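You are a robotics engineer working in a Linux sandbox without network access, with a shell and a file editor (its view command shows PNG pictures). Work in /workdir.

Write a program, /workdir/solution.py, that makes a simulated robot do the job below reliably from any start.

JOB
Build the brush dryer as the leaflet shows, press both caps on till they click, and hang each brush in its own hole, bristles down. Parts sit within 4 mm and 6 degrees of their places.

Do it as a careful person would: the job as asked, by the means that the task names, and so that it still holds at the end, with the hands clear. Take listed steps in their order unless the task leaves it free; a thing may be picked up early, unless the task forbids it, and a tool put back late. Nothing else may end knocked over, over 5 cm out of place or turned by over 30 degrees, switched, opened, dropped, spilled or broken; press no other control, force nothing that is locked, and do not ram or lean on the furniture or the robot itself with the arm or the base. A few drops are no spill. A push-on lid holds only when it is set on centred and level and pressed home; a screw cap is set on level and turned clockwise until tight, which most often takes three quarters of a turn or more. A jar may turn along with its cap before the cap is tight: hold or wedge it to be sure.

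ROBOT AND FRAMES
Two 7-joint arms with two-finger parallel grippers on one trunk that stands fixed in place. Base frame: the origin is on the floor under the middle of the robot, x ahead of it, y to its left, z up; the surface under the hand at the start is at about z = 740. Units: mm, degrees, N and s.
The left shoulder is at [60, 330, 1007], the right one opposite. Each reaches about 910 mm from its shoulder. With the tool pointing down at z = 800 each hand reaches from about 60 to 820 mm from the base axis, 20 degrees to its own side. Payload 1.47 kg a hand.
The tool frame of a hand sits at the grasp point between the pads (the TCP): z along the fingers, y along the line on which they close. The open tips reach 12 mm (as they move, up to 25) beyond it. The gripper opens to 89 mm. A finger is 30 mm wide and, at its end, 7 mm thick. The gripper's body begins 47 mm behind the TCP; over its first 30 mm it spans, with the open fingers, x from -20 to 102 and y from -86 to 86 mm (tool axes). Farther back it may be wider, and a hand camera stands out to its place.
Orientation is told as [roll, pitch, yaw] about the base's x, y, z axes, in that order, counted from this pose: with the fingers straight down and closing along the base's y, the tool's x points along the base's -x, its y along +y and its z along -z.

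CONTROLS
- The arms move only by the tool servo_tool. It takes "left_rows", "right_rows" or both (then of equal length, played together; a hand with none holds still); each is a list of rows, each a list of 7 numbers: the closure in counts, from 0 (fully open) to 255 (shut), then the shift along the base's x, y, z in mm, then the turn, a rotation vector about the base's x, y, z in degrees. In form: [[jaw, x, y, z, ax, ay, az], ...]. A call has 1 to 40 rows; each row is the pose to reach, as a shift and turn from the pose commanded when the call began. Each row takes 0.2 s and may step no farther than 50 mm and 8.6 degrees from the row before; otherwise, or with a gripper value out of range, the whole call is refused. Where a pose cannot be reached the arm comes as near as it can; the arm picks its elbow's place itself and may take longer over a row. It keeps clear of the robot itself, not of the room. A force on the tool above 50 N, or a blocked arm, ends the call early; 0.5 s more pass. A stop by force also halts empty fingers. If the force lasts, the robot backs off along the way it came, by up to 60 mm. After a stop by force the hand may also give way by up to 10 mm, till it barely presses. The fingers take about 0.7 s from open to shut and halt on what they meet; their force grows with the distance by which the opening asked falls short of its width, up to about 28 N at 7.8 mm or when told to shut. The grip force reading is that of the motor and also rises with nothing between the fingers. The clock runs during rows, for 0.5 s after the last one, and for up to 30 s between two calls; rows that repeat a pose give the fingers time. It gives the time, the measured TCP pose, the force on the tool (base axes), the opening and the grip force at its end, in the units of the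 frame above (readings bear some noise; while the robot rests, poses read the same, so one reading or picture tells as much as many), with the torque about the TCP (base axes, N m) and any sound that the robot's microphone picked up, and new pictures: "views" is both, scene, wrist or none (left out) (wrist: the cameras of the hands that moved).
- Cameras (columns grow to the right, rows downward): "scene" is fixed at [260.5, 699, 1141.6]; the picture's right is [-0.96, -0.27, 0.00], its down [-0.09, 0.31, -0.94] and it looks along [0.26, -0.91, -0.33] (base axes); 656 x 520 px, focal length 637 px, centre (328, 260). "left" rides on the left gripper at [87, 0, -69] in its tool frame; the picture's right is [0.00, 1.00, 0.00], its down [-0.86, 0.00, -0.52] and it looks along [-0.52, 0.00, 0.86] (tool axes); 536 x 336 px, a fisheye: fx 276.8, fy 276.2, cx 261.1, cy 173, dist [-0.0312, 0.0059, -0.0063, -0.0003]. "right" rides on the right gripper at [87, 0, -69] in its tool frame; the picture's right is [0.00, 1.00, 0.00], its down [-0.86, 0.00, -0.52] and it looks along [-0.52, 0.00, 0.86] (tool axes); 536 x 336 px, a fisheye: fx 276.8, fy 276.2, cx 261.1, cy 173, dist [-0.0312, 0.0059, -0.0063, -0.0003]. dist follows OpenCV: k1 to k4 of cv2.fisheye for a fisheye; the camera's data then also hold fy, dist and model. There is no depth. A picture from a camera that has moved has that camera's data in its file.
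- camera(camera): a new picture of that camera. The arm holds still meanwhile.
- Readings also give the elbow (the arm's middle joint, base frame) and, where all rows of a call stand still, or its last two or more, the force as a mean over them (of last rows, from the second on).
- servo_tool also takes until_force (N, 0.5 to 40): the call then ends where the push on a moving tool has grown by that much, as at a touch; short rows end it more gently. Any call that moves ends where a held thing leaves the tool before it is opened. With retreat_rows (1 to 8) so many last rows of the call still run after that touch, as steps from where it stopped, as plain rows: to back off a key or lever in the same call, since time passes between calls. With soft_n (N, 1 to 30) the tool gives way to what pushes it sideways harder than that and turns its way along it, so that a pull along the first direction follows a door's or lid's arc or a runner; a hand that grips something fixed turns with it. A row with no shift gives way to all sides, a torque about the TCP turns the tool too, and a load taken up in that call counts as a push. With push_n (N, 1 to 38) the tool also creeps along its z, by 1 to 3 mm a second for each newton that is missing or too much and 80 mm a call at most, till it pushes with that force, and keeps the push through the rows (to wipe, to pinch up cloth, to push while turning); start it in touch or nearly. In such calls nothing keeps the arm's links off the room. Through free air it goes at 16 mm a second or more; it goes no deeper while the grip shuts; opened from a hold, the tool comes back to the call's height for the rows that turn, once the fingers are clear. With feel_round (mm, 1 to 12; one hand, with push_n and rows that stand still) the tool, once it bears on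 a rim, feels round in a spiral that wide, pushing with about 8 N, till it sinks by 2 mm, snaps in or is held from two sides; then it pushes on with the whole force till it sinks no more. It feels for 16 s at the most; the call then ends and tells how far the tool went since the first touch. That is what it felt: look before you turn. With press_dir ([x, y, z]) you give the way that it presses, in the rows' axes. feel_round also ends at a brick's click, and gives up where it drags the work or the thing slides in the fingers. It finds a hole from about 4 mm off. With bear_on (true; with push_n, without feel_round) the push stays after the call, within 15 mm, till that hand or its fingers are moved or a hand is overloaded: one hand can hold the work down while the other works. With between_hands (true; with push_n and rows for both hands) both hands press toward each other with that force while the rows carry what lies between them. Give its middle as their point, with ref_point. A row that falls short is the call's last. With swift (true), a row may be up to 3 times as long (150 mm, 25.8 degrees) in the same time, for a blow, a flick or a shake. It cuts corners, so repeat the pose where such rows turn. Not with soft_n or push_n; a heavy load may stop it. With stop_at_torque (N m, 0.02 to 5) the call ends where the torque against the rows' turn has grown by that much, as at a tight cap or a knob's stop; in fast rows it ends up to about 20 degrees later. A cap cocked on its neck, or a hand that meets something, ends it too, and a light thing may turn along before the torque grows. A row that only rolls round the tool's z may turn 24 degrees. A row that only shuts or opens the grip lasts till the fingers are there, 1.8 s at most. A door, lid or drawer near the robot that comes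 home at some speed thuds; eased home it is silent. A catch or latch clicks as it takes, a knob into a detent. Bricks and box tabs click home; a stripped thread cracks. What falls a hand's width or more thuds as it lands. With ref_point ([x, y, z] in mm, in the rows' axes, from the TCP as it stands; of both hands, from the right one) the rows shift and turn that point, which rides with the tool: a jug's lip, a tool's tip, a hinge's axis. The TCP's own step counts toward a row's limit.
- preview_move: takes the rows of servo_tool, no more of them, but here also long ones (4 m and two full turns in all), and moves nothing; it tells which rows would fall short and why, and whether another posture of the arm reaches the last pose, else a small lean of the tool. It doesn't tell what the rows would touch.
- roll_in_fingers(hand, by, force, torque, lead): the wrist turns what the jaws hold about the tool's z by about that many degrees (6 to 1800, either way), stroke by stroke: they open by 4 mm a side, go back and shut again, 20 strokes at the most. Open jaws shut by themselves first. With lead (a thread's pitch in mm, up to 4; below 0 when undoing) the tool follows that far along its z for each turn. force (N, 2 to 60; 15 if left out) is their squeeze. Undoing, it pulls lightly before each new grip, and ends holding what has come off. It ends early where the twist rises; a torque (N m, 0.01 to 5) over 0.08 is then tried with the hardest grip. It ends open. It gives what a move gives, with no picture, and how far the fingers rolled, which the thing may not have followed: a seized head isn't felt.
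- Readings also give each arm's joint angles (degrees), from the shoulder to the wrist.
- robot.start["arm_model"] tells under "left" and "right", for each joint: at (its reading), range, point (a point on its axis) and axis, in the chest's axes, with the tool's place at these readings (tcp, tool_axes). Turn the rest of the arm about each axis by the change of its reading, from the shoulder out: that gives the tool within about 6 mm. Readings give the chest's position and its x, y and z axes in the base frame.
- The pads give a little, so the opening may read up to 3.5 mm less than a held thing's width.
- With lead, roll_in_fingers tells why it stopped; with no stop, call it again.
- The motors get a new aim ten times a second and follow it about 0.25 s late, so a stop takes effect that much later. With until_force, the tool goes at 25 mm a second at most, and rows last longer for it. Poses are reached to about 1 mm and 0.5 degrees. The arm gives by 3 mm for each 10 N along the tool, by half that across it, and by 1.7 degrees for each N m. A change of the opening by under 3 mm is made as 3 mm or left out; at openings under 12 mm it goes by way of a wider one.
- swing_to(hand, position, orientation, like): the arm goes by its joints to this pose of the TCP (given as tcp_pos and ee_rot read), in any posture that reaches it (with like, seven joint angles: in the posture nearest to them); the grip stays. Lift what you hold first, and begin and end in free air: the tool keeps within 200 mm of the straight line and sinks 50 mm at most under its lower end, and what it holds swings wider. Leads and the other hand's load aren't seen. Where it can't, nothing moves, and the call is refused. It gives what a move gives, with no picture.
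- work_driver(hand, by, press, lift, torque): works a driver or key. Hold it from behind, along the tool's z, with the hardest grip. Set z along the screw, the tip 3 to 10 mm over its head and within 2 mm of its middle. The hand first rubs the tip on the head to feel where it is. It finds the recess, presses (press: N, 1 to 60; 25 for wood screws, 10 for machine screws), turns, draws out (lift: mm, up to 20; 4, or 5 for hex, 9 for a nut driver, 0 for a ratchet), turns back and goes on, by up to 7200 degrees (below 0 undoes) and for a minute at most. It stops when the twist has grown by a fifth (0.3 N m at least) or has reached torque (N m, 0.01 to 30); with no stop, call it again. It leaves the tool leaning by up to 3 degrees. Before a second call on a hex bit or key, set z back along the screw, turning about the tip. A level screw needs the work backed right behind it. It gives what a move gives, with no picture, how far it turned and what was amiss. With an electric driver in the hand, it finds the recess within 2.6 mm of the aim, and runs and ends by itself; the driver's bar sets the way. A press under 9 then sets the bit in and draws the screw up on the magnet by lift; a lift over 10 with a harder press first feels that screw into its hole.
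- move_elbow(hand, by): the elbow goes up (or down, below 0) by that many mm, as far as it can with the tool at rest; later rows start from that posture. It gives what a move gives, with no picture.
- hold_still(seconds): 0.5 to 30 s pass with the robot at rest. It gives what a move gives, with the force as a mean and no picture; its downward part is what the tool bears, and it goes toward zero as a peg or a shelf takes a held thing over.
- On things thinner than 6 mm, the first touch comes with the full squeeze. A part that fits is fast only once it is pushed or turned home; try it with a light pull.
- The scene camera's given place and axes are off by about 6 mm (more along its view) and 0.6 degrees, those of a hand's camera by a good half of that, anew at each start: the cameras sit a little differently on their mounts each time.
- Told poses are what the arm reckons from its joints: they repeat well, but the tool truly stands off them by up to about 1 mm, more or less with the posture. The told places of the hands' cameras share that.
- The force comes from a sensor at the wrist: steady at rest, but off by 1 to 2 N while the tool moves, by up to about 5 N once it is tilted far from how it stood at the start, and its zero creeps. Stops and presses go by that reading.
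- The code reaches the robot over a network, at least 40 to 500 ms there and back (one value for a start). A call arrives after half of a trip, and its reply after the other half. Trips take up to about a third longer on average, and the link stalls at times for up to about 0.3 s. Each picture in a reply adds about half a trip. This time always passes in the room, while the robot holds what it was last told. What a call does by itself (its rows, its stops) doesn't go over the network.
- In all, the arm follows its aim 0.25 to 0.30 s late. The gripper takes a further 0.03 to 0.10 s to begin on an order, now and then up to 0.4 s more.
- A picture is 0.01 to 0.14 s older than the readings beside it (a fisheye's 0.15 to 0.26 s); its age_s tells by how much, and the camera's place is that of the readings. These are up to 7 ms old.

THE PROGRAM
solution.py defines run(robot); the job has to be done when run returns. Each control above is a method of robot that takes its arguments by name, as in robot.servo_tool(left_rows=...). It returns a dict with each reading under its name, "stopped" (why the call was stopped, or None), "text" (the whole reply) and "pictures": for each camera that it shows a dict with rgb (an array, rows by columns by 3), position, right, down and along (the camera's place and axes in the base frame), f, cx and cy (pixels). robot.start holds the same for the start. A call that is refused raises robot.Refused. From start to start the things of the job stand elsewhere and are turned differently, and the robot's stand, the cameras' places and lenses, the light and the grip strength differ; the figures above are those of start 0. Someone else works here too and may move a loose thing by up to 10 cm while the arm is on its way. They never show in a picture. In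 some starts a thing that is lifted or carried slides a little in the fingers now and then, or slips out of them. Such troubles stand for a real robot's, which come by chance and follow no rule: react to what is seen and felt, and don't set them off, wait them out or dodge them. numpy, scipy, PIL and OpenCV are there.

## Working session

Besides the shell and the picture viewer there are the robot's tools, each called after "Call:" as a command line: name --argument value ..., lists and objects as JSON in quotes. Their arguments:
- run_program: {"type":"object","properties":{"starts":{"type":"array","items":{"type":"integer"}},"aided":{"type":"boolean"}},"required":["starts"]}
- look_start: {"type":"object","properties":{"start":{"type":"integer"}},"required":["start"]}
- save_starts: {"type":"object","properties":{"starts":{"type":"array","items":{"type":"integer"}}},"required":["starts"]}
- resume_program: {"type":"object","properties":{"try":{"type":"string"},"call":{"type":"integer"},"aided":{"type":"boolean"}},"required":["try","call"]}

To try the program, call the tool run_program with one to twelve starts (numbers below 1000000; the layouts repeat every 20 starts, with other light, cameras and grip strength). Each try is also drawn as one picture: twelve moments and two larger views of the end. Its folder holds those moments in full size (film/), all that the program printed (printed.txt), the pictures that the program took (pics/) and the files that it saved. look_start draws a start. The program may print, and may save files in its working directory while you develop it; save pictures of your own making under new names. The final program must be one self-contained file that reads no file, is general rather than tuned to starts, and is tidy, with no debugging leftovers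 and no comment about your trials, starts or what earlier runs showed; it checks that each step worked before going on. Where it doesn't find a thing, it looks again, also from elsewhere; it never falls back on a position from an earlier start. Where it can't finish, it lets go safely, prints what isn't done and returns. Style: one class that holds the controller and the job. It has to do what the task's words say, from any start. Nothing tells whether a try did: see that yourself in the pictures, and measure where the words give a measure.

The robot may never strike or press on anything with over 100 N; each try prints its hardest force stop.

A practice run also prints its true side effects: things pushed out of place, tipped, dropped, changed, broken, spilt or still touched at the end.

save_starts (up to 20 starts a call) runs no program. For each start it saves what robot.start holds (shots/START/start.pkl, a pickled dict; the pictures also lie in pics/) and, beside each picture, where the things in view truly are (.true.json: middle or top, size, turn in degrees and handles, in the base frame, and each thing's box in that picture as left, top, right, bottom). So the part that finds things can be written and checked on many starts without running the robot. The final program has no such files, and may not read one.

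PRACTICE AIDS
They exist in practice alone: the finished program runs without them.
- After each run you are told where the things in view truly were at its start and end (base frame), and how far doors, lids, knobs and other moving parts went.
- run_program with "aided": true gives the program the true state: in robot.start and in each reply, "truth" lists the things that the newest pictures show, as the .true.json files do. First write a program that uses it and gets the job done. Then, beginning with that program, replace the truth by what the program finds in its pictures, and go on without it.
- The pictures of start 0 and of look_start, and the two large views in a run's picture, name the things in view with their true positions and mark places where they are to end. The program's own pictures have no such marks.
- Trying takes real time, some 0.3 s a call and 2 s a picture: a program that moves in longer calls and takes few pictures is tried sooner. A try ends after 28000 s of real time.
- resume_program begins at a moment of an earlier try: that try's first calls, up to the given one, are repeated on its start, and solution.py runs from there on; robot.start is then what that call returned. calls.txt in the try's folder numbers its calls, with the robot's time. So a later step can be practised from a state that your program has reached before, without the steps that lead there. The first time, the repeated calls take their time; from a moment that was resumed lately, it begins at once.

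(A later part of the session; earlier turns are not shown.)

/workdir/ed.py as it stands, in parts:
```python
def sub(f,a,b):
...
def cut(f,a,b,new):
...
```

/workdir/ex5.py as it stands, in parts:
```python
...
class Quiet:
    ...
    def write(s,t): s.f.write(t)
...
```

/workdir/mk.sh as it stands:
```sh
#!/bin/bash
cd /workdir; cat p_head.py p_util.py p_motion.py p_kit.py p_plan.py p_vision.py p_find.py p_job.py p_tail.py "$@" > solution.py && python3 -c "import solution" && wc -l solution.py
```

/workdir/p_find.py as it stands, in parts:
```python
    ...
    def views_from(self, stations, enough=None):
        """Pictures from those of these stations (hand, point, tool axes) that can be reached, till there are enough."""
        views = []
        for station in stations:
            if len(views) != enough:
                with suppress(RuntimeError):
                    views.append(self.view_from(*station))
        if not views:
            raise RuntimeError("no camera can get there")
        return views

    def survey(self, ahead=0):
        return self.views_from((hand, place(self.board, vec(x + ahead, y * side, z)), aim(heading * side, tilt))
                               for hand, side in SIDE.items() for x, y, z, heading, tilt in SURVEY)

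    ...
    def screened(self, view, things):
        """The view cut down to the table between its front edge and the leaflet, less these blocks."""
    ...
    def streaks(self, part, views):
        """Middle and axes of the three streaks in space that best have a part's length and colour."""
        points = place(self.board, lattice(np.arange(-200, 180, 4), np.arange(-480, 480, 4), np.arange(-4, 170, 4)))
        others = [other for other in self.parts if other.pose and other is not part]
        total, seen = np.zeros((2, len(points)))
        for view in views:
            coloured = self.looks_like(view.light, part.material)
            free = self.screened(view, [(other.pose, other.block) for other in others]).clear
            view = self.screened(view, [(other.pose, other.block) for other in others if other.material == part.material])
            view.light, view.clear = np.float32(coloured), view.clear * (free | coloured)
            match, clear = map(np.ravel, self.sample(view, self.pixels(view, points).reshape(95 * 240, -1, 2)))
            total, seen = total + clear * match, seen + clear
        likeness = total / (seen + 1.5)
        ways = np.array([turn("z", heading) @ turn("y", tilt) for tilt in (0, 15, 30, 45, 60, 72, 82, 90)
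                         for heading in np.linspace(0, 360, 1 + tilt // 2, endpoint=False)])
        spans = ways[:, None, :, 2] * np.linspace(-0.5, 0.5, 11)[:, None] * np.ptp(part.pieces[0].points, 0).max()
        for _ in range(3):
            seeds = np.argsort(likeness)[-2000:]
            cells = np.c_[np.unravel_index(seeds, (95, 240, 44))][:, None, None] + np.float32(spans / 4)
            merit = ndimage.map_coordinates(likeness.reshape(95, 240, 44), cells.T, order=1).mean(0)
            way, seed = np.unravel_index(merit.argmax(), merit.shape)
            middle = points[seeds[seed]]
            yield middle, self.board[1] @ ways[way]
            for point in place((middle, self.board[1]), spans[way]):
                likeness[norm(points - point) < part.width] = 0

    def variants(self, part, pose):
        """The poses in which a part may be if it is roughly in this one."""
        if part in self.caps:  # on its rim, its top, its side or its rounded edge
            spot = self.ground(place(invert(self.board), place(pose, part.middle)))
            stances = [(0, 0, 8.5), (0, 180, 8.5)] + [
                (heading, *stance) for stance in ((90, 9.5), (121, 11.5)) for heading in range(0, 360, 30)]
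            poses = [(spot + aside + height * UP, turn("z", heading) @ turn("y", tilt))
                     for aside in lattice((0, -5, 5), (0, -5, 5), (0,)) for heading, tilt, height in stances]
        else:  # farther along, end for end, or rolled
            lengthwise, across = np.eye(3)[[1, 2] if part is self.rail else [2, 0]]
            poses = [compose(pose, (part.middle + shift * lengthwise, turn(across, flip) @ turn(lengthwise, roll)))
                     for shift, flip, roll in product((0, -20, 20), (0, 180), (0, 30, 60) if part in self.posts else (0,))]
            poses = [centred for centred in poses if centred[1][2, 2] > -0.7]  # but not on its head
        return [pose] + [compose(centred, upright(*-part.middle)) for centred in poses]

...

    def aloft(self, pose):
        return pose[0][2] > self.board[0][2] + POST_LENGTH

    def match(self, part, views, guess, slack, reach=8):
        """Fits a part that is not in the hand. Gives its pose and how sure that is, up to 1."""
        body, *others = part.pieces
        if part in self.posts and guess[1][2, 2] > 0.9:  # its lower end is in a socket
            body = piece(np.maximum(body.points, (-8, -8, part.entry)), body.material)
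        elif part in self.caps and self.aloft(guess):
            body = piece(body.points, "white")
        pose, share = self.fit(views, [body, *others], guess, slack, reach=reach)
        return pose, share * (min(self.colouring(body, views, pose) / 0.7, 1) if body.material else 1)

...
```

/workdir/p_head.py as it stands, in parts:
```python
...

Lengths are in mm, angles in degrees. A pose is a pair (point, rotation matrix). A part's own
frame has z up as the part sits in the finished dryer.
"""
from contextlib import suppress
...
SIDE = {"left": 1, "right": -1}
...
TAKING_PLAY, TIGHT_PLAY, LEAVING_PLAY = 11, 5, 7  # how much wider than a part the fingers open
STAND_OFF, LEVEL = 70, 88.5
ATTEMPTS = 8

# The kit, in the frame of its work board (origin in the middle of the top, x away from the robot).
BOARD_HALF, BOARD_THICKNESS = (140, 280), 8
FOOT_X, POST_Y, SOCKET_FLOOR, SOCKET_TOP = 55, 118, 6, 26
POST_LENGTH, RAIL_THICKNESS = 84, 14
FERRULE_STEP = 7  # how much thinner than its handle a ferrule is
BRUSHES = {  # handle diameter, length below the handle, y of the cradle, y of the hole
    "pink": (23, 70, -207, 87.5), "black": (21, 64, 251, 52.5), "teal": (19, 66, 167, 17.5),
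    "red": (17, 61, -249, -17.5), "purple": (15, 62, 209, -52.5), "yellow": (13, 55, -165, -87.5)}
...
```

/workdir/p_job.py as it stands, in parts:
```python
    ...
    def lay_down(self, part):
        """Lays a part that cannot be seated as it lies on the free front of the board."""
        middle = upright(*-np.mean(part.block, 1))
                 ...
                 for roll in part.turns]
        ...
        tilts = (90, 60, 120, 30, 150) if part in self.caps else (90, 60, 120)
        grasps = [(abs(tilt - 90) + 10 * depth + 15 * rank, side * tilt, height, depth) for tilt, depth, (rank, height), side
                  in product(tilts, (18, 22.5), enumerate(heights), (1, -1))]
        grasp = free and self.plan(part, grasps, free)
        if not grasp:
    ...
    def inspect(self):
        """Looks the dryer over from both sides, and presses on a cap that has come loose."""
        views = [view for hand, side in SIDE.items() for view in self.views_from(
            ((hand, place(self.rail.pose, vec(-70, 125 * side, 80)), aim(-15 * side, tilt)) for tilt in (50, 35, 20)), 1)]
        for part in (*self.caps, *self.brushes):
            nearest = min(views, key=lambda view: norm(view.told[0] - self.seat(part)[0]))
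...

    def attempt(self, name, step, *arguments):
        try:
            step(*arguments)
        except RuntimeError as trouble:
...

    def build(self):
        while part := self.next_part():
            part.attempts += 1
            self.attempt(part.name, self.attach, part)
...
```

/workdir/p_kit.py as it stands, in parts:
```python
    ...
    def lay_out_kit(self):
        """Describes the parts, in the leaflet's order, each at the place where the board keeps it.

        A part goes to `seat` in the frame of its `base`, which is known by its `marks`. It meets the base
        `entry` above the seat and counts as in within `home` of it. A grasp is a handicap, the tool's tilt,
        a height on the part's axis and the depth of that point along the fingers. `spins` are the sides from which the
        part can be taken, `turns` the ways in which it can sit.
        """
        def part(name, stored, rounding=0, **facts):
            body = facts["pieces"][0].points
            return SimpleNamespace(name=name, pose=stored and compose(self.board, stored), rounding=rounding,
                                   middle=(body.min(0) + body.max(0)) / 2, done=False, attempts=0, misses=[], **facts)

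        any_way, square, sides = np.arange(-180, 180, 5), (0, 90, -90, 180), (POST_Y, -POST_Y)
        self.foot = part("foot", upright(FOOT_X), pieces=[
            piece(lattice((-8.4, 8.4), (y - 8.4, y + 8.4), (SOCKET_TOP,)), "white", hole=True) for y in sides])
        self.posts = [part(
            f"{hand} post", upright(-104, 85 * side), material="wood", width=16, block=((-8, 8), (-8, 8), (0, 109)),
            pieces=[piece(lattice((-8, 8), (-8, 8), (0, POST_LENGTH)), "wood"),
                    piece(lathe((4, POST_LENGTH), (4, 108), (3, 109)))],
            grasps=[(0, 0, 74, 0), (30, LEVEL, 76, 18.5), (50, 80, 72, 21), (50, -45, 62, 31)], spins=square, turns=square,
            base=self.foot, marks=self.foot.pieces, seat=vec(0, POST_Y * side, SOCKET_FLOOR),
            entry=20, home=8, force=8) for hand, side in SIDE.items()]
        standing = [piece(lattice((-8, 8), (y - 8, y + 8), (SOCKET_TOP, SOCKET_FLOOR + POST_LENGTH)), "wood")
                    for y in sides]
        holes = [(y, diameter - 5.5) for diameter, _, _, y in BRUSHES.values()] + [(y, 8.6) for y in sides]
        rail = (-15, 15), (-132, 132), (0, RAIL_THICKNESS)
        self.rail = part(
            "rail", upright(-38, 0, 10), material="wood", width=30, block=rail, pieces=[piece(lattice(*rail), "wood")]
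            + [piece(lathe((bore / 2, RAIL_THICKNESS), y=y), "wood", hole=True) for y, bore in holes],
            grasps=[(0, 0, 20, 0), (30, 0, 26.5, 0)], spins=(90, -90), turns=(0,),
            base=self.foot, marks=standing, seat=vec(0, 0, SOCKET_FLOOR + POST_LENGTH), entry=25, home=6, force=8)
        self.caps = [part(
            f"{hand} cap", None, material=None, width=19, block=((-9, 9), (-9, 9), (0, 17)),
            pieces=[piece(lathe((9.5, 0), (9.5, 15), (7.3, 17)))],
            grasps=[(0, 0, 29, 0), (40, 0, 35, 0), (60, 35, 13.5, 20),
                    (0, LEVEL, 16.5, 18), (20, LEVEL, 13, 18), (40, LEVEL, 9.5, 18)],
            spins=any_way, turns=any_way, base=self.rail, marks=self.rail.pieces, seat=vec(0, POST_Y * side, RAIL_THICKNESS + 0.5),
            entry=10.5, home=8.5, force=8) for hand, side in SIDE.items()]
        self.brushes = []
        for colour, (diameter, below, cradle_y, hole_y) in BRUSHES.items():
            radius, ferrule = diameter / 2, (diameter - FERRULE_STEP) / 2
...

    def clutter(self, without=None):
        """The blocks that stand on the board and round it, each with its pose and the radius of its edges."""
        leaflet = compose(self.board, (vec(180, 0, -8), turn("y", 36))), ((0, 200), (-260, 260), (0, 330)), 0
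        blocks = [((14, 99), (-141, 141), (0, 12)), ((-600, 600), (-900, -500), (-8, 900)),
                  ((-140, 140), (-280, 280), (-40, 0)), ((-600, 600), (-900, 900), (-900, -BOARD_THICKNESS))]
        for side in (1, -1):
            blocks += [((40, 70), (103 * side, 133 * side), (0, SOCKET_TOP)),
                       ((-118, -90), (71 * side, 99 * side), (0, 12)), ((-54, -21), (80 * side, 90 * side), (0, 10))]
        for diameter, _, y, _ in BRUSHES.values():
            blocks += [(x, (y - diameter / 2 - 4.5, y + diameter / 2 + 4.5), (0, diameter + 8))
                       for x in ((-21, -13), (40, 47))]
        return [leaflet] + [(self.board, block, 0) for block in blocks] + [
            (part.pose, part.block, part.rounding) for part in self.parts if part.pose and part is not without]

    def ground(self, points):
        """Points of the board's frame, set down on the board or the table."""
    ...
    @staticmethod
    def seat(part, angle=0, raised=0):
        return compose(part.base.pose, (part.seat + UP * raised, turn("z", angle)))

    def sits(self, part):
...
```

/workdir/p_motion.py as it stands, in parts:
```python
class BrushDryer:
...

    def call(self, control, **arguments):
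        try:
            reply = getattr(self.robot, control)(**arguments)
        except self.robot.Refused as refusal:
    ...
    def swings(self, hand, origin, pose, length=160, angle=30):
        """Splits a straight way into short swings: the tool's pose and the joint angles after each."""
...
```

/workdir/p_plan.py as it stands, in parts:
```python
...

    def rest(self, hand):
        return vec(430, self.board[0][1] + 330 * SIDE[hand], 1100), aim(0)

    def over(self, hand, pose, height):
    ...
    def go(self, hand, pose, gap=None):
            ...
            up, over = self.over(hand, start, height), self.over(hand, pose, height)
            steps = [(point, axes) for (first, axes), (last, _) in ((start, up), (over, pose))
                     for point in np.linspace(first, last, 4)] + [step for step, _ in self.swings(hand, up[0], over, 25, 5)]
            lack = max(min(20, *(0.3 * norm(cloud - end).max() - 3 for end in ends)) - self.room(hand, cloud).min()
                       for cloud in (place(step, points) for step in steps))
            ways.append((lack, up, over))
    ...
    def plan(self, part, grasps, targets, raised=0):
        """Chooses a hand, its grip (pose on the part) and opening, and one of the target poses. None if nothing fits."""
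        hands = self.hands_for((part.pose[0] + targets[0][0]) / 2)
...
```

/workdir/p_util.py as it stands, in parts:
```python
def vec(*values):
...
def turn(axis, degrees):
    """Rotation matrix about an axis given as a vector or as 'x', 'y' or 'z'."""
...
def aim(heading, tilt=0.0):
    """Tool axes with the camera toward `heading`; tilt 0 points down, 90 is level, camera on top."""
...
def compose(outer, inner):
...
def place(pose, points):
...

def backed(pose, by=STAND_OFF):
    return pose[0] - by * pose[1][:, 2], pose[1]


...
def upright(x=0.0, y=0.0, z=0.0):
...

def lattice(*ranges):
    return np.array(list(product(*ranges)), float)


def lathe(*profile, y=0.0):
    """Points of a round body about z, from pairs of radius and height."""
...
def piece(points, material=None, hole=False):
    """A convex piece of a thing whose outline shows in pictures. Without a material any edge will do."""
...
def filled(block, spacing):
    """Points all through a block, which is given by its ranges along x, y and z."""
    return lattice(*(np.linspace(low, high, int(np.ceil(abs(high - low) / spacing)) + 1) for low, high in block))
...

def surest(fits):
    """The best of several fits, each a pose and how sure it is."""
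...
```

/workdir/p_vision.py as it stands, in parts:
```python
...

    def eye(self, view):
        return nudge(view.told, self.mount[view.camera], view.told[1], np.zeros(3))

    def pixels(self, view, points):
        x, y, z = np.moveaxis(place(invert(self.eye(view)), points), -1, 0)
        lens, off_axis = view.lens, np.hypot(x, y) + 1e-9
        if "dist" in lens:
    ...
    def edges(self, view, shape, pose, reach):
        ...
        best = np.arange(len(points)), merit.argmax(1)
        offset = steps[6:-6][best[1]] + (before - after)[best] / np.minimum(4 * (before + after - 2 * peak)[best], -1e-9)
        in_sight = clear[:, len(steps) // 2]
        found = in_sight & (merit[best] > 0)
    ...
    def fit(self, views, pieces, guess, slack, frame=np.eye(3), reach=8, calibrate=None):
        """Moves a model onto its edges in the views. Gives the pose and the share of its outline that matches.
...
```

```bash
cd /workdir && cat > e5.py <<'E'
from ed import *
# ---- head
sub('p_head.py','''Lengths are in mm, angles in degrees. A pose is a pair (point, rotation matrix). A part's own
frame has z up as the part sits in the finished dryer.
''','''The hand cameras find the work board and the caps, and measure every part and every seat just before
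it is used, by fitting its known shape to the edges in the picture. Each part is then taken, seen again
in the fingers, lowered into its seat by touch, and looked at once more. After any trouble the part is
searched for and the step is done again.

Lengths are in mm, angles in degrees. A pose is a pair (point, rotation matrix). A part's own frame has
z up as the part sits in the finished dryer. A block is a box, given by its ranges along x, y and z.
''')
sub('p_head.py','''STAND_OFF, LEVEL = 70, 88.5
ATTEMPTS = 8
''','''STAND_OFF = 70  # from where the hand looks before it comes in
LEVEL = 88.5  # tilt of a hand that reaches in from the front
ATTEMPTS = 8  # for each part
''')
open('p_head.py','a').write('\n\n')
# ---- util
sub('p_util.py','''def backed(pose, by=STAND_OFF):
''','''def backed(pose, by=STAND_OFF):
    """A tool pose drawn back along the fingers."""
''')
sub('p_util.py','''def lattice(*ranges):
''','''def lattice(*ranges):
    """All combinations of these coordinates; for a block, its corners."""
''')
sub('p_util.py','"""Points all through a block, which is given by its ranges along x, y and z."""','"""Points all through a block."""')
sub('p_util.py','''def surest(fits):''','''def surest(fits):''')
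# ---- motion
sub('p_motion.py','''    def call(self, control, **arguments):
''','''    def call(self, control, **arguments):
        """Uses a control of the robot, keeps its readings and listens for the caps."""
''')
# ---- kit
cut('p_kit.py','''        """Describes the parts''','    def clutter(','''        """Describes the parts, in the leaflet's order, each at the place where the board keeps it.

        A part goes to `seat` in the frame of its `base`, which is known by its `marks`. It meets the base
        `entry` above the seat, is lowered with `force`, and counts as in within `home` of the seat.
        Each of its `grasps` is a handicap, the tool's tilt, a height on the part's axis and the depth of
        that point along the fingers. `spins` are the sides from which the part can be taken, `turns` the
        ways in which it can sit.
        """
        def part(name, stored, rounding=0, **facts):
            body = facts["pieces"][0].points
            return SimpleNamespace(name=name, pose=stored and compose(self.board, stored), rounding=rounding,
                                   middle=(body.min(0) + body.max(0)) / 2, done=False, attempts=0, misses=[], **facts)

        any_way, square, sides = np.arange(-180, 180, 5), (0, 90, -90, 180), (POST_Y, -POST_Y)
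        self.foot = part("foot", upright(FOOT_X), pieces=[
            piece(lattice((-8.4, 8.4), (y - 8.4, y + 8.4), (SOCKET_TOP,)), "white", hole=True) for y in sides])

        self.posts = [part(
            f"{hand} post", upright(-104, 85 * side), material="wood", width=16, block=((-8, 8), (-8, 8), (0, 109)),
            pieces=[piece(lattice((-8, 8), (-8, 8), (0, POST_LENGTH)), "wood"),
                    piece(lathe((4, POST_LENGTH), (4, 108), (3, 109)))],
            grasps=[(0, 0, 74, 0), (30, LEVEL, 76, 18.5), (50, 80, 72, 21), (50, -45, 62, 31)],
            spins=square, turns=square, base=self.foot, marks=self.foot.pieces,
            seat=vec(0, POST_Y * side, SOCKET_FLOOR), entry=20, home=8, force=8) for hand, side in SIDE.items()]

        standing = [piece(lattice((-8, 8), (y - 8, y + 8), (SOCKET_TOP, SOCKET_FLOOR + POST_LENGTH)), "wood")
                    for y in sides]
        holes = [(y, diameter - 5.5) for diameter, _, _, y in BRUSHES.values()] + [(y, 8.6) for y in sides]
        bar = (-15, 15), (-132, 132), (0, RAIL_THICKNESS)
        self.rail = part(
            "rail", upright(-38, 0, 10), material="wood", width=30, block=bar,
            pieces=[piece(lattice(*bar), "wood"),
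                    *(piece(lathe((bore / 2, RAIL_THICKNESS), y=y), "wood", hole=True) for y, bore in holes)],
            grasps=[(0, 0, 20, 0), (30, 0, 26.5, 0)],
            spins=(90, -90), turns=(0,), base=self.foot, marks=standing,
            seat=vec(0, 0, SOCKET_FLOOR + POST_LENGTH), entry=25, home=6, force=8)

        self.caps = [part(
            f"{hand} cap", None, material="white", width=19, block=((-9, 9), (-9, 9), (0, 17)),
            pieces=[piece(lathe((9.5, 0), (9.5, 15), (7.3, 17)))],
            grasps=[(0, 0, 29, 0), (40, 0, 35, 0), (60, 35, 13.5, 20),
                    (0, LEVEL, 16.5, 18), (20, LEVEL, 13, 18), (40, LEVEL, 9.5, 18)],
            spins=any_way, turns=any_way, base=self.rail, marks=self.rail.pieces,
            seat=vec(0, POST_Y * side, RAIL_THICKNESS + 0.5), entry=10.5, home=8.5, force=8)
            for hand, side in SIDE.items()]

        self.brushes = []
        heights = (0, 43), (5, 37), (40, 58), (80, 78), (80, 22)
        depths = (0, 13), (4, 16), (40, 18), (70, 20.5)
        for colour, (diameter, below, cradle_y, hole_y) in BRUSHES.items():
            radius, ferrule = diameter / 2, (diameter - FERRULE_STEP) / 2
            handle = lathe((radius, 0), (radius, 66), (radius - 1.5, 95), (radius - 2.3, 97.2), (radius - 4, 98))
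            self.brushes.append(part(
                f"{colour} brush", (vec(-32, cradle_y, 9.5 + radius), turn("y", 90)), material=colour,
                width=diameter, block=((-radius, radius), (-radius, radius), (-below, 98)), rounding=radius,
                pieces=[piece(handle, colour), piece(lathe((ferrule, -45), (ferrule, -10)))],
                grasps=[(off + shallow, LEVEL, height, depth) for off, height in heights for shallow, depth in depths],
                spins=any_way, turns=any_way, base=self.rail, marks=self.rail.pieces,
                seat=vec(0, hole_y, RAIL_THICKNESS), entry=below, home=4, force=3))
        self.parts = [*self.posts, self.rail, *self.caps, *self.brushes]

''')
cut('p_kit.py','        leaflet = compose','        return [leaflet]','''        leaflet = compose(self.board, (vec(180, 0, -8), turn("y", 36))), ((0, 200), (-260, 260), (0, 330)), 0
        blocks = [((14, 99), (-141, 141), (0, 12)),  # foot
                  ((-600, 600), (-900, -500), (-8, 900)),  # wall
                  ((-140, 140), (-280, 280), (-40, 0)),  # board
                  ((-600, 600), (-900, 900), (-900, -BOARD_THICKNESS))]  # table
        for side in (1, -1):
            blocks += [((40, 70), (103 * side, 133 * side), (0, SOCKET_TOP)),  # socket
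                       ((-118, -90), (71 * side, 99 * side), (0, 12)),  # a post's holder
                       ((-54, -21), (80 * side, 90 * side), (0, 10))]  # the rail's rest
        for diameter, _, y, _ in BRUSHES.values():  # cradles
            blocks += [(x, (y - diameter / 2 - 4.5, y + diameter / 2 + 4.5), (0, diameter + 8))
                       for x in ((-21, -13), (40, 47))]
''')
sub('p_kit.py','''    def seat(part, angle=0, raised=0):
''','''    def seat(part, angle=0, raised=0):
        """The pose that a part has in the dryer."""
''')
# ---- plan
sub('p_plan.py','''            steps = [(point, axes) for (first, axes), (last, _) in ((start, up), (over, pose))
                     for point in np.linspace(first, last, 4)] + [step for step, _ in self.swings(hand, up[0], over, 25, 5)]
''','''            steps = [(point, axes) for (first, axes), (last, _) in ((start, up), (over, pose))
                     for point in np.linspace(first, last, 4)]
            steps += [step for step, _ in self.swings(hand, up[0], over, 25, 5)]
''')
sub('p_plan.py','"""Chooses a hand, its grip (pose on the part) and opening, and one of the target poses. None if nothing fits."""','"""Chooses a hand, its grip (pose on the part), its opening and one of the target poses, if any fit."""')
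sub('p_plan.py','''    def rest(self, hand):
''','''    def rest(self, hand):
        """The pose in which a hand waits, clear of the work and of the other hand."""
''')
# ---- vision
sub('p_vision.py','''        offset = steps[6:-6][best[1]] + (before - after)[best] / np.minimum(4 * (before + after - 2 * peak)[best], -1e-9)
''','''        bend = np.minimum(4 * (before + after - 2 * peak)[best], -1e-9)
        offset = steps[6:-6][best[1]] + (before - after)[best] / bend
''')
sub('p_vision.py','''    def eye(self, view):
''','''    def eye(self, view):
        """The pose of a view's camera, corrected for how it sits on its mount."""
''')
sub('p_vision.py','''    def pixels(self, view, points):
''','''    def pixels(self, view, points):
        """Where these points show in a view."""
''')
# ---- find
sub('p_find.py','''            view = self.screened(view, [(other.pose, other.block) for other in others if other.material == part.material])
''','''            view = self.screened(view, [(other.pose, other.block) for other in alike])
''')
sub('p_find.py','''        total, seen = np.zeros((2, len(points)))
''','''        alike = [other for other in others if other.material == part.material]
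        total, seen = np.zeros((2, len(points)))
''')
sub('p_find.py','''            poses = [compose(pose, (part.middle + shift * lengthwise, turn(across, flip) @ turn(lengthwise, roll)))
                     for shift, flip, roll in product((0, -20, 20), (0, 180), (0, 30, 60) if part in self.posts else (0,))]
''','''            rolls = (0, 30, 60) if part in self.posts else (0,)
            poses = [compose(pose, (part.middle + shift * lengthwise, turn(across, flip) @ turn(lengthwise, roll)))
                     for shift, flip, roll in product((0, -20, 20), (0, 180), rolls)]
''')
sub('p_find.py','''            body = piece(body.points, "white")
''','''            body = piece(body.points, part.material)
''')
sub('p_find.py','''    def survey(self, ahead=0):
''','''    def survey(self, ahead=0):
        """Pictures of the whole board and of the table round it, from both hands."""
''')
sub('p_find.py','''    def aloft(self, pose):
''','''    def aloft(self, pose):
        """Whether a pose is up on the dryer."""
''')
# ---- job
sub('p_job.py','''        grasps = [(abs(tilt - 90) + 10 * depth + 15 * rank, side * tilt, height, depth) for tilt, depth, (rank, height), side
                  in product(tilts, (18, 22.5), enumerate(heights), (1, -1))]
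''','''        grasps = [(abs(tilt - 90) + 10 * depth + 15 * rank, side * tilt, height, depth)
                  for tilt, depth, (rank, height), side in product(tilts, (18, 22.5), enumerate(heights), (1, -1))]
''')
sub('p_job.py','''        views = [view for hand, side in SIDE.items() for view in self.views_from(
            ((hand, place(self.rail.pose, vec(-70, 125 * side, 80)), aim(-15 * side, tilt)) for tilt in (50, 35, 20)), 1)]
''','''        views = []
        for hand, side in SIDE.items():
            point = place(self.rail.pose, vec(-70, 125 * side, 80))
            views += self.views_from(((hand, point, aim(-15 * side, tilt)) for tilt in (50, 35, 20)), 1)
''')
sub('p_job.py','''    def attempt(self, name, step, *arguments):
''','''    def attempt(self, name, step, *arguments):
        """Runs a step. If that goes wrong, tells so and lets go safely."""
''')
sub('p_job.py','''    def build(self):
''','''    def build(self):
        """Attaches part after part, and looks the dryer over at the end and whenever a cap pops."""
''')
E
python3 e5.py; ./mk.sh; awk 'length>120 {print FILENAME": "FNR": "length}' p_*.py; sed -n 48,62p solution.py; cat dry.sh; cat dry2.py 2>/dev/null | head -5
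```

```text
1160 solution.py
SURVEY = ((-20, 250, 230, 0, 20), (-40, 70, 240, -90, 0), (-40, 70, 180, 0, 0), (-40, 70, 240, 90, 0),
          (-40, 0, 230, 0, 25))

# How far off a guess may be: three shifts and three turns.
AT_REST = (4, 4, 0.3, 0.2, 0.2, 3)
IN_SEAT = (3, 3, 2, 2, 2, 2)
ON_GROUND = (4, 4, 0.5, 0.2, 0.2, 15)
ANYHOW = (10, 10, 8, 8, 8, 8)


def vec(*values):
    return np.array(values, float)


def norm(v):
export OMP_NUM_THREADS=1 OPENBLAS_NUM_THREADS=1
python dry2.py $1 > /tmp/a.txt 2>&1 & python dry2.py $2 >/tmp/b.txt 2>&1; wait; cat /tmp/a.txt /tmp/b.txt | grep -v "^The dryer" | sed 's/lef:l(0,0)(0,0)74.0 rig:r(0,0)(0,0)74.0//; s/ brush//g'
import pickle,sys,os,time,numpy as np
from tools import truth
exec(open('solution.py').read().split('\nimport pickle')[0])
np.set_printoptions(linewidth=200,suppress=True,precision=1)
class Fake:
```

Call:
run_program --starts '[200,201,202,203,204,205,206,207,208,209]'

```text
start 200: the program ran to its end; ended at 736 s after 567 calls; force stops 0; side effects: none; picture: runs/035_start200/film.png
truly, at the start (base frame, mm): brush rail middle [480.0, -55.0, 765.0], turned -90.0 degrees; square post middle [414.0, 30.0, 802.0], turned -90.0 degrees; square post middle [414.0, -140.0, 802.0], turned -90.0 degrees; pink blush brush middle [500.0, -262.0, 769.0], turned -90.0 degrees; black buffing brush middle [503.0, 196.0, 768.0], turned -90.0 degrees; teal contour brush middle [502.0, 112.0, 767.0], turned -90.0 degrees; red concealer brush middle [505.0, -304.0, 766.0], turned -90.0 degrees; purple blending brush middle [504.0, 154.0, 765.0], turned -90.0 degrees; yellow liner brush middle [508.0, -220.0, 764.0], turned -90.0 degrees; post cap middle [395.0, 151.0, 756.0], turned 178.0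 degrees; post cap middle [421.0, -187.0, 756.0], turned -95.0 degrees; green work board middle [518.0, -55.0, 756.0], turned -90.0 degrees; dryer foot middle [573.0, -55.0, 761.0], turned -90.0 degrees; dryer leaflet middle [823.0, -38.0, 873.0], turned -93.0 degrees
truly, at the end (base frame, mm): brush rail middle [573.0, -54.0, 845.0], turned -90.0 degrees; square post middle [572.0, 64.0, 808.0], turned -90.0 degrees; square post middle [573.0, -172.0, 808.0], turned -90.0 degrees; pink blush brush middle [572.0, 34.0, 866.0], turned -97.0 degrees; black buffing brush middle [572.0, -2.0, 869.0], turned -86.0 degrees; teal contour brush middle [573.0, -37.0, 868.0], turned -68.0 degrees; red concealer brush middle [573.0, -72.0, 870.0], turned -96.0 degrees; purple blending brush middle [573.0, -107.0, 870.0], turned -96.0 degrees; yellow liner brush middle [574.0, -142.0, 873.0], turned -127.0 degrees; post cap middle [573.0, 64.0, 861.0], turned 178.0 degrees; post cap middle [573.0, -172.0, 861.0], turned -70.0 degrees
The dryer is built and all brushes hang in it.

start 201: the program ran to its end; ended at 817 s after 635 calls; force stops 0; side effects: none; picture: runs/035_start201/film.png
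truly, at the start (base frame, mm): brush rail middle [430.0, -55.0, 765.0], turned -90.0 degrees; square post middle [364.0, 30.0, 802.0], turned -90.0 degrees; square post middle [364.0, -140.0, 802.0], turned -90.0 degrees; pink blush brush middle [450.0, -262.0, 769.0], turned -90.0 degrees; black buffing brush middle [453.0, 196.0, 768.0], turned -90.0 degrees; teal contour brush middle [452.0, 112.0, 767.0], turned -90.0 degrees; red concealer brush middle [455.0, -304.0, 766.0], turned -90.0 degrees; purple blending brush middle [454.0, 154.0, 765.0], turned -90.0 degrees; yellow liner brush middle [458.0, -220.0, 764.0], turned -90.0 degrees; post cap middle [289.0, -123.0, 749.0], turned 106.0 degrees; post cap middle [282.0, -167.0, 749.0], turned 150.0 degrees; green work board middle [468.0, -55.0, 756.0], turned -90.0 degrees; dryer foot middle [523.0, -55.0, 761.0], turned -90.0 degrees; dryer leaflet middle [736.0, -29.0, 873.0], turned -87.0 degrees
truly, at the end (base frame, mm): brush rail middle [522.0, -54.0, 845.0], turned -90.0 degrees; square post middle [523.0, 63.0, 808.0], turned -90.0 degrees; square post middle [522.0, -173.0, 808.0], turned -89.0 degrees; pink blush brush middle [523.0, 34.0, 866.0], turned -37.0 degrees; black buffing brush middle [523.0, -1.0, 869.0], turned -173.0 degrees; teal contour brush middle [522.0, -36.0, 868.0], turned -68.0 degrees; red concealer brush middle [522.0, -72.0, 870.0], turned -96.0 degrees; purple blending brush middle [522.0, -107.0, 870.0], turned -97.0 degrees; yellow liner brush middle [521.0, -142.0, 873.0], turned -121.0 degrees; post cap middle [523.0, 63.0, 861.0], turned 107.0 degrees; post cap middle [522.0, -173.0, 861.0], turned 149.0 degrees
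The dryer is built and all brushes hang in it.

start 202: the program ran to its end; ended at 944 s after 697 calls; force stops 0; side effects: none; picture: runs/035_start202/film.png
truly, at the start (base frame, mm): brush rail middle [530.0, 45.0, 765.0], turned -90.0 degrees; square post middle [464.0, 130.0, 802.0], turned -90.0 degrees; square post middle [464.0, -40.0, 802.0], turned -90.0 degrees; pink blush brush middle [550.0, -162.0, 769.0], turned -90.0 degrees; black buffing brush middle [553.0, 296.0, 768.0], turned -90.0 degrees; teal contour brush middle [552.0, 212.0, 767.0], turned -90.0 degrees; red concealer brush middle [555.0, -204.0, 766.0], turned -90.0 degrees; purple blending brush middle [554.0, 254.0, 765.0], turned -90.0 degrees; yellow liner brush middle [558.0, -120.0, 764.0], turned -90.0 degrees; post cap middle [404.0, -124.0, 749.0], turned -84.0 degrees; post cap middle [409.0, 244.0, 749.0], turned 92.0 degrees; green work board middle [568.0, 45.0, 756.0], turned -90.0 degrees; dryer foot middle [623.0, 45.0, 761.0], turned -90.0 degrees
truly, at the end (base frame, mm): brush rail middle [624.0, 44.0, 845.0], turned -90.0 degrees; square post middle [624.0, 162.0, 808.0], turned -90.0 degrees; square post middle [624.0, -74.0, 808.0], turned -90.0 degrees; pink blush brush middle [624.0, 131.0, 866.0], turned -32.0 degrees; black buffing brush middle [624.0, 96.0, 869.0], turned -166.0 degrees; teal contour brush middle [624.0, 61.0, 868.0], turned 33.0 degrees; red concealer brush middle [624.0, 26.0, 870.0], turned -98.0 degrees; purple blending brush middle [624.0, -9.0, 870.0], turned 146.0 degrees; yellow liner brush middle [624.0, -44.0, 873.0], turned -99.0 degrees; post cap middle [624.0, -74.0, 861.0], turned -78.0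 degrees; post cap middle [624.0, 162.0, 861.0], turned -28.0 degrees
The dryer is built and all brushes hang in it.

start 203: the program ran to its end; ended at 783 s after 597 calls; force stops 0; side effects: none; picture: runs/035_start203/film.png
truly, at the start (base frame, mm): brush rail middle [530.0, -5.0, 765.0], turned -90.0 degrees; square post middle [464.0, 80.0, 802.0], turned -90.0 degrees; square post middle [464.0, -90.0, 802.0], turned -90.0 degrees; pink blush brush middle [550.0, -212.0, 769.0], turned -90.0 degrees; black buffing brush middle [553.0, 246.0, 768.0], turned -90.0 degrees; teal contour brush middle [552.0, 162.0, 767.0], turned -90.0 degrees; red concealer brush middle [555.0, -254.0, 766.0], turned -90.0 degrees; purple blending brush middle [554.0, 204.0, 765.0], turned -90.0 degrees; yellow liner brush middle [558.0, -170.0, 764.0], turned -90.0 degrees; post cap middle [549.0, 318.0, 749.0], turned -1.0 degrees; post cap middle [528.0, -311.0, 749.0], turned -175.0 degrees; green work board middle [568.0, -5.0, 756.0], turned -90.0 degrees; dryer foot middle [623.0, -5.0, 761.0], turned -90.0 degrees
truly, at the end (base frame, mm): brush rail middle [622.0, -4.0, 845.0], turned -90.0 degrees; square post middle [622.0, 114.0, 808.0], turned -90.0 degrees; square post middle [622.0, -122.0, 808.0], turned -90.0 degrees; pink blush brush middle [622.0, 84.0, 866.0], turned -99.0 degrees; black buffing brush middle [622.0, 49.0, 869.0], turned -145.0 degrees; teal contour brush middle [622.0, 13.0, 868.0], turned -70.0 degrees; red concealer brush middle [622.0, -21.0, 870.0], turned -96.0 degrees; purple blending brush middle [622.0, -57.0, 870.0], turned -96.0 degrees; yellow liner brush middle [622.0, -91.0, 873.0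], turned -126.0 degrees; post cap middle [622.0, 114.0, 861.0], turned 0.0 degrees; post cap middle [622.0, -122.0, 861.0], turned -175.0 degrees
The dryer is built and all brushes hang in it.

start 204: the program ran to its end; ended at 930 s after 585 calls; force stops 0; side effects: none; picture: runs/035_start204/film.png
truly, at the start (base frame, mm): brush rail middle [430.0, -55.0, 765.0], turned -90.0 degrees; square post middle [364.0, 30.0, 802.0], turned -90.0 degrees; square post middle [364.0, -140.0, 802.0], turned -90.0 degrees; pink blush brush middle [450.0, -262.0, 769.0], turned -90.0 degrees; black buffing brush middle [453.0, 196.0, 768.0], turned -90.0 degrees; teal contour brush middle [452.0, 112.0, 767.0], turned -90.0 degrees; red concealer brush middle [455.0, -304.0, 766.0], turned -90.0 degrees; purple blending brush middle [454.0, 154.0, 765.0], turned -90.0 degrees; yellow liner brush middle [458.0, -220.0, 764.0], turned -90.0 degrees; post cap middle [345.0, -92.0, 756.0], turned 93.0 degrees; post cap middle [304.0, -14.0, 749.0], turned -116.0 degrees; green work board middle [468.0, -55.0, 756.0], turned -90.0 degrees; dryer foot middle [523.0, -55.0, 761.0], turned -90.0 degrees
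truly, at the end (base frame, mm): brush rail middle [524.0, -55.0, 845.0], turned -90.0 degrees; square post middle [523.0, 63.0, 808.0], turned -90.0 degrees; square post middle [524.0, -173.0, 808.0], turned -90.0 degrees; pink blush brush middle [524.0, 34.0, 866.0], turned -101.0 degrees; black buffing brush middle [524.0, -2.0, 869.0], turned -90.0 degrees; teal contour brush middle [525.0, -37.0, 868.0], turned -69.0 degrees; red concealer brush middle [525.0, -72.0, 870.0], turned -96.0 degrees; purple blending brush middle [524.0, -107.0, 870.0], turned -96.0 degrees; yellow liner brush middle [525.0, -142.0, 873.0], turned -127.0 degrees; post cap middle [524.0, -173.0, 861.0], turned 93.0 degrees; post cap middle [523.0, 63.0, 861.0], turned -117.0 degrees
The dryer is built and all brushes hang in it.

start 205: the program ran to its end; ended at 1040 s after 687 calls; force stops 0; side effects: none; picture: runs/035_start205/film.png
truly, at the start (base frame, mm): brush rail middle [580.0, -105.0, 765.0], turned -90.0 degrees; square post middle [514.0, -20.0, 802.0], turned -90.0 degrees; square post middle [514.0, -190.0, 802.0], turned -90.0 degrees; pink blush brush middle [600.0, -312.0, 769.0], turned -90.0 degrees; black buffing brush middle [603.0, 146.0, 768.0], turned -90.0 degrees; teal contour brush middle [602.0, 62.0, 767.0], turned -90.0 degrees; red concealer brush middle [605.0, -354.0, 766.0], turned -90.0 degrees; purple blending brush middle [604.0, 104.0, 765.0], turned -90.0 degrees; yellow liner brush middle [608.0, -270.0, 764.0], turned -90.0 degrees; post cap middle [453.0, -253.0, 749.0], turned -105.0 degrees; post cap middle [482.0, 66.0, 756.0], turned 40.0 degrees; green work board middle [618.0, -105.0, 756.0],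 turned -90.0 degrees; dryer foot middle [673.0, -105.0, 761.0], turned -90.0 degrees
truly, at the end (base frame, mm): brush rail middle [673.0, -104.0, 845.0], turned -90.0 degrees; square post middle [673.0, 13.0, 808.0], turned -89.0 degrees; square post middle [673.0, -223.0, 808.0], turned -90.0 degrees; pink blush brush middle [673.0, -17.0, 866.0], turned -101.0 degrees; black buffing brush middle [673.0, -52.0, 869.0], turned 170.0 degrees; teal contour brush middle [673.0, -86.0, 868.0], turned -69.0 degrees; red concealer brush middle [674.0, -122.0, 870.0], turned -96.0 degrees; purple blending brush middle [674.0, -157.0, 870.0], turned -48.0 degrees; yellow liner brush middle [674.0, -192.0, 873.0], turned -126.0 degrees; post cap middle [673.0, -223.0, 861.0], turned -105.0 degrees; post cap middle [673.0, 13.0, 861.0], turned 44.0 degrees
purple brush: the left hand did not arrive (stopped (left hand): the held thing left the tool; the commanded pose is now the measured one)
The dryer is built and all brushes hang in it.

start 206: the program ran to its end; ended at 739 s after 575 calls; force stops 0; side effects: none; picture: runs/035_start206/film.png
truly, at the start (base frame, mm): brush rail middle [480.0, 45.0, 765.0], turned -90.0 degrees; square post middle [414.0, 130.0, 802.0], turned -90.0 degrees; square post middle [414.0, -40.0, 802.0], turned -90.0 degrees; pink blush brush middle [500.0, -162.0, 769.0], turned -90.0 degrees; black buffing brush middle [503.0, 296.0, 768.0], turned -90.0 degrees; teal contour brush middle [502.0, 212.0, 767.0], turned -90.0 degrees; red concealer brush middle [505.0, -204.0, 766.0], turned -90.0 degrees; purple blending brush middle [504.0, 254.0, 765.0], turned -90.0 degrees; yellow liner brush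 middle [508.0, -120.0, 764.0], turned -90.0 degrees; post cap middle [480.0, 345.0, 749.0], turned -25.0 degrees; post cap middle [416.0, -278.0, 749.0], turned 34.0 degrees; green work board middle [518.0, 45.0, 756.0], turned -90.0 degrees; dryer foot middle [573.0, 45.0, 761.0], turned -90.0 degrees
truly, at the end (base frame, mm): brush rail middle [573.0, 46.0, 845.0], turned -90.0 degrees; square post middle [573.0, 164.0, 808.0], turned -89.0 degrees; square post middle [572.0, -72.0, 808.0], turned -90.0 degrees; pink blush brush middle [573.0, 133.0, 866.0], turned -83.0 degrees; black buffing brush middle [573.0, 98.0, 869.0], turned -101.0 degrees; teal contour brush middle [573.0, 63.0, 868.0], turned -56.0 degrees; red concealer brush middle [572.0, 29.0, 870.0], turned -76.0 degrees; purple blending brush middle [573.0, -7.0, 870.0], turned -171.0 degrees; yellow liner brush middle [573.0, -42.0, 873.0], turned -126.0 degrees; post cap middle [573.0, 164.0, 861.0], turned -111.0 degrees; post cap middle [572.0, -72.0, 861.0], turned 31.0 degrees
The dryer is built and all brushes hang in it.

start 207: the program ran to its end; ended at 840 s after 566 calls; force stops 0; side effects: none; picture: runs/035_start207/film.png
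truly, at the start (base frame, mm): brush rail middle [380.0, 95.0, 765.0], turned -90.0 degrees; square post middle [314.0, 180.0, 802.0], turned -90.0 degrees; square post middle [314.0, 10.0, 802.0], turned -90.0 degrees; pink blush brush middle [400.0, -112.0, 769.0], turned -90.0 degrees; black buffing brush middle [403.0, 346.0, 768.0], turned -90.0 degrees; teal contour brush middle [402.0, 262.0, 767.0], turned -90.0 degrees; red concealer brush middle [405.0, -154.0, 766.0], turned -90.0 degrees; purple blending brush middle [404.0, 304.0, 765.0], turned -90.0 degrees; yellow liner brush middle [408.0, -70.0, 764.0], turned -90.0 degrees; post cap middle [262.0, 110.0, 749.0], turned 108.0 degrees; post cap middle [252.0, 43.0, 749.0], turned 129.0 degrees; dryer foot middle [473.0, 95.0, 761.0], turned -90.0 degrees; green work board middle [418.0, 95.0, 756.0], turned -90.0 degrees; dryer leaflet middle [726.0, 48.0, 873.0], turned -94.0 degrees
truly, at the end (base frame, mm): brush rail middle [473.0, 95.0, 845.0], turned -90.0 degrees; square post middle [474.0, 213.0, 808.0], turned -90.0 degrees; square post middle [473.0, -22.0, 808.0], turned -90.0 degrees; pink blush brush middle [473.0, 183.0, 866.0], turned -127.0 degrees; black buffing brush middle [473.0, 148.0, 869.0], turned -103.0 degrees; teal contour brush middle [473.0, 113.0, 868.0], turned -114.0 degrees; red concealer brush middle [472.0, 78.0, 870.0], turned 168.0 degrees; purple blending brush middle [473.0, 43.0, 870.0], turned -96.0 degrees; yellow liner brush middle [473.0, 8.0, 873.0], turned -121.0 degrees; post cap middle [474.0, 213.0, 861.0], turned 111.0 degrees; post cap middle [473.0, -22.0, 861.0], turned 128.0 degrees
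The dryer is built and all brushes hang in it.

start 208: the program ran to its end; ended at 755 s after 572 calls; force stops 0; side effects: none; picture: runs/035_start208/film.png
truly, at the start (base frame, mm): brush rail middle [480.0, -55.0, 765.0], turned -90.0 degrees; square post middle [414.0, 30.0, 802.0], turned -90.0 degrees; square post middle [414.0, -140.0, 802.0], turned -90.0 degrees; pink blush brush middle [500.0, -262.0, 769.0], turned -90.0 degrees; black buffing brush middle [503.0, 196.0, 768.0], turned -90.0 degrees; teal contour brush middle [502.0, 112.0, 767.0], turned -90.0 degrees; red concealer brush middle [505.0, -304.0, 766.0], turned -90.0 degrees; purple blending brush middle [504.0, 154.0, 765.0], turned -90.0 degrees; yellow liner brush middle [508.0, -220.0, 764.0], turned -90.0 degrees; post cap middle [538.0, 258.0, 749.0], turned -168.0 degrees; post cap middle [355.0, -175.0, 749.0], turned 41.0 degrees; green work board middle [518.0, -55.0, 756.0], turned -90.0 degrees; dryer foot middle [573.0, -55.0, 761.0], turned -90.0 degrees; dryer leaflet middle [821.0, -82.0, 873.0], turned -81.0 degrees
truly, at the end (base frame, mm): brush rail middle [574.0, -54.0, 845.0], turned -90.0 degrees; square post middle [574.0, 64.0, 808.0], turned -90.0 degrees; square post middle [573.0, -172.0, 808.0], turned -90.0 degrees; pink blush brush middle [573.0, 33.0, 866.0], turned 31.0 degrees; black buffing brush middle [574.0, -1.0, 869.0], turned -14.0 degrees; teal contour brush middle [574.0, -36.0, 868.0], turned -70.0 degrees; red concealer brush middle [574.0, -72.0, 870.0], turned -96.0 degrees; purple blending brush middle [574.0, -107.0, 870.0], turned -96.0 degrees; yellow liner brush middle [574.0, -142.0, 873.0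], turned -141.0 degrees; post cap middle [574.0, 64.0, 861.0], turned -165.0 degrees; post cap middle [573.0, -172.0, 861.0], turned 38.0 degrees
The dryer is built and all brushes hang in it.

start 209: the program ran to its end; ended at 777 s after 586 calls; force stops 0; side effects: none; picture: runs/035_start209/film.png
truly, at the start (base frame, mm): brush rail middle [530.0, 45.0, 765.0], turned -90.0 degrees; square post middle [464.0, 130.0, 802.0], turned -90.0 degrees; square post middle [464.0, -40.0, 802.0], turned -90.0 degrees; pink blush brush middle [550.0, -162.0, 769.0], turned -90.0 degrees; black buffing brush middle [553.0, 296.0, 768.0], turned -90.0 degrees; teal contour brush middle [552.0, 212.0, 767.0], turned -90.0 degrees; red concealer brush middle [555.0, -204.0, 766.0], turned -90.0 degrees; purple blending brush middle [554.0, 254.0, 765.0], turned -90.0 degrees; yellow liner brush middle [558.0, -120.0, 764.0], turned -90.0 degrees; post cap middle [410.0, 265.0, 749.0], turned -89.0 degrees; post cap middle [447.0, -97.0, 756.0], turned 75.0 degrees; green work board middle [568.0, 45.0, 756.0], turned -90.0 degrees; dryer foot middle [623.0, 45.0, 761.0], turned -90.0 degrees
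truly, at the end (base frame, mm): brush rail middle [624.0, 45.0, 845.0], turned -90.0 degrees; square post middle [623.0, 163.0, 808.0], turned -90.0 degrees; square post middle [623.0, -73.0, 808.0], turned -90.0 degrees; pink blush brush middle [624.0, 133.0, 866.0], turned -99.0 degrees; black buffing brush middle [624.0, 98.0, 869.0], turned -91.0 degrees; teal contour brush middle [624.0, 63.0, 868.0], turned -69.0 degrees; red concealer brush middle [624.0, 27.0, 870.0], turned -96.0 degrees; purple blending brush middle [624.0, -7.0, 870.0], turned -97.0 degrees; yellow liner brush middle [624.0, -41.0, 873.0], turned -121.0 degrees; post cap middle [623.0, 163.0, 861.0], turned 151.0 degrees; post cap middle [623.0, -73.0, 861.0], turned 76.0 degrees
The dryer is built and all brushes hang in it.
```

```bash
cd /workdir && cp solution.py final_035.py; ls runs/035_start205
```

```text
calls.txt
film
film.png
pics
printed.txt
solution.py
```

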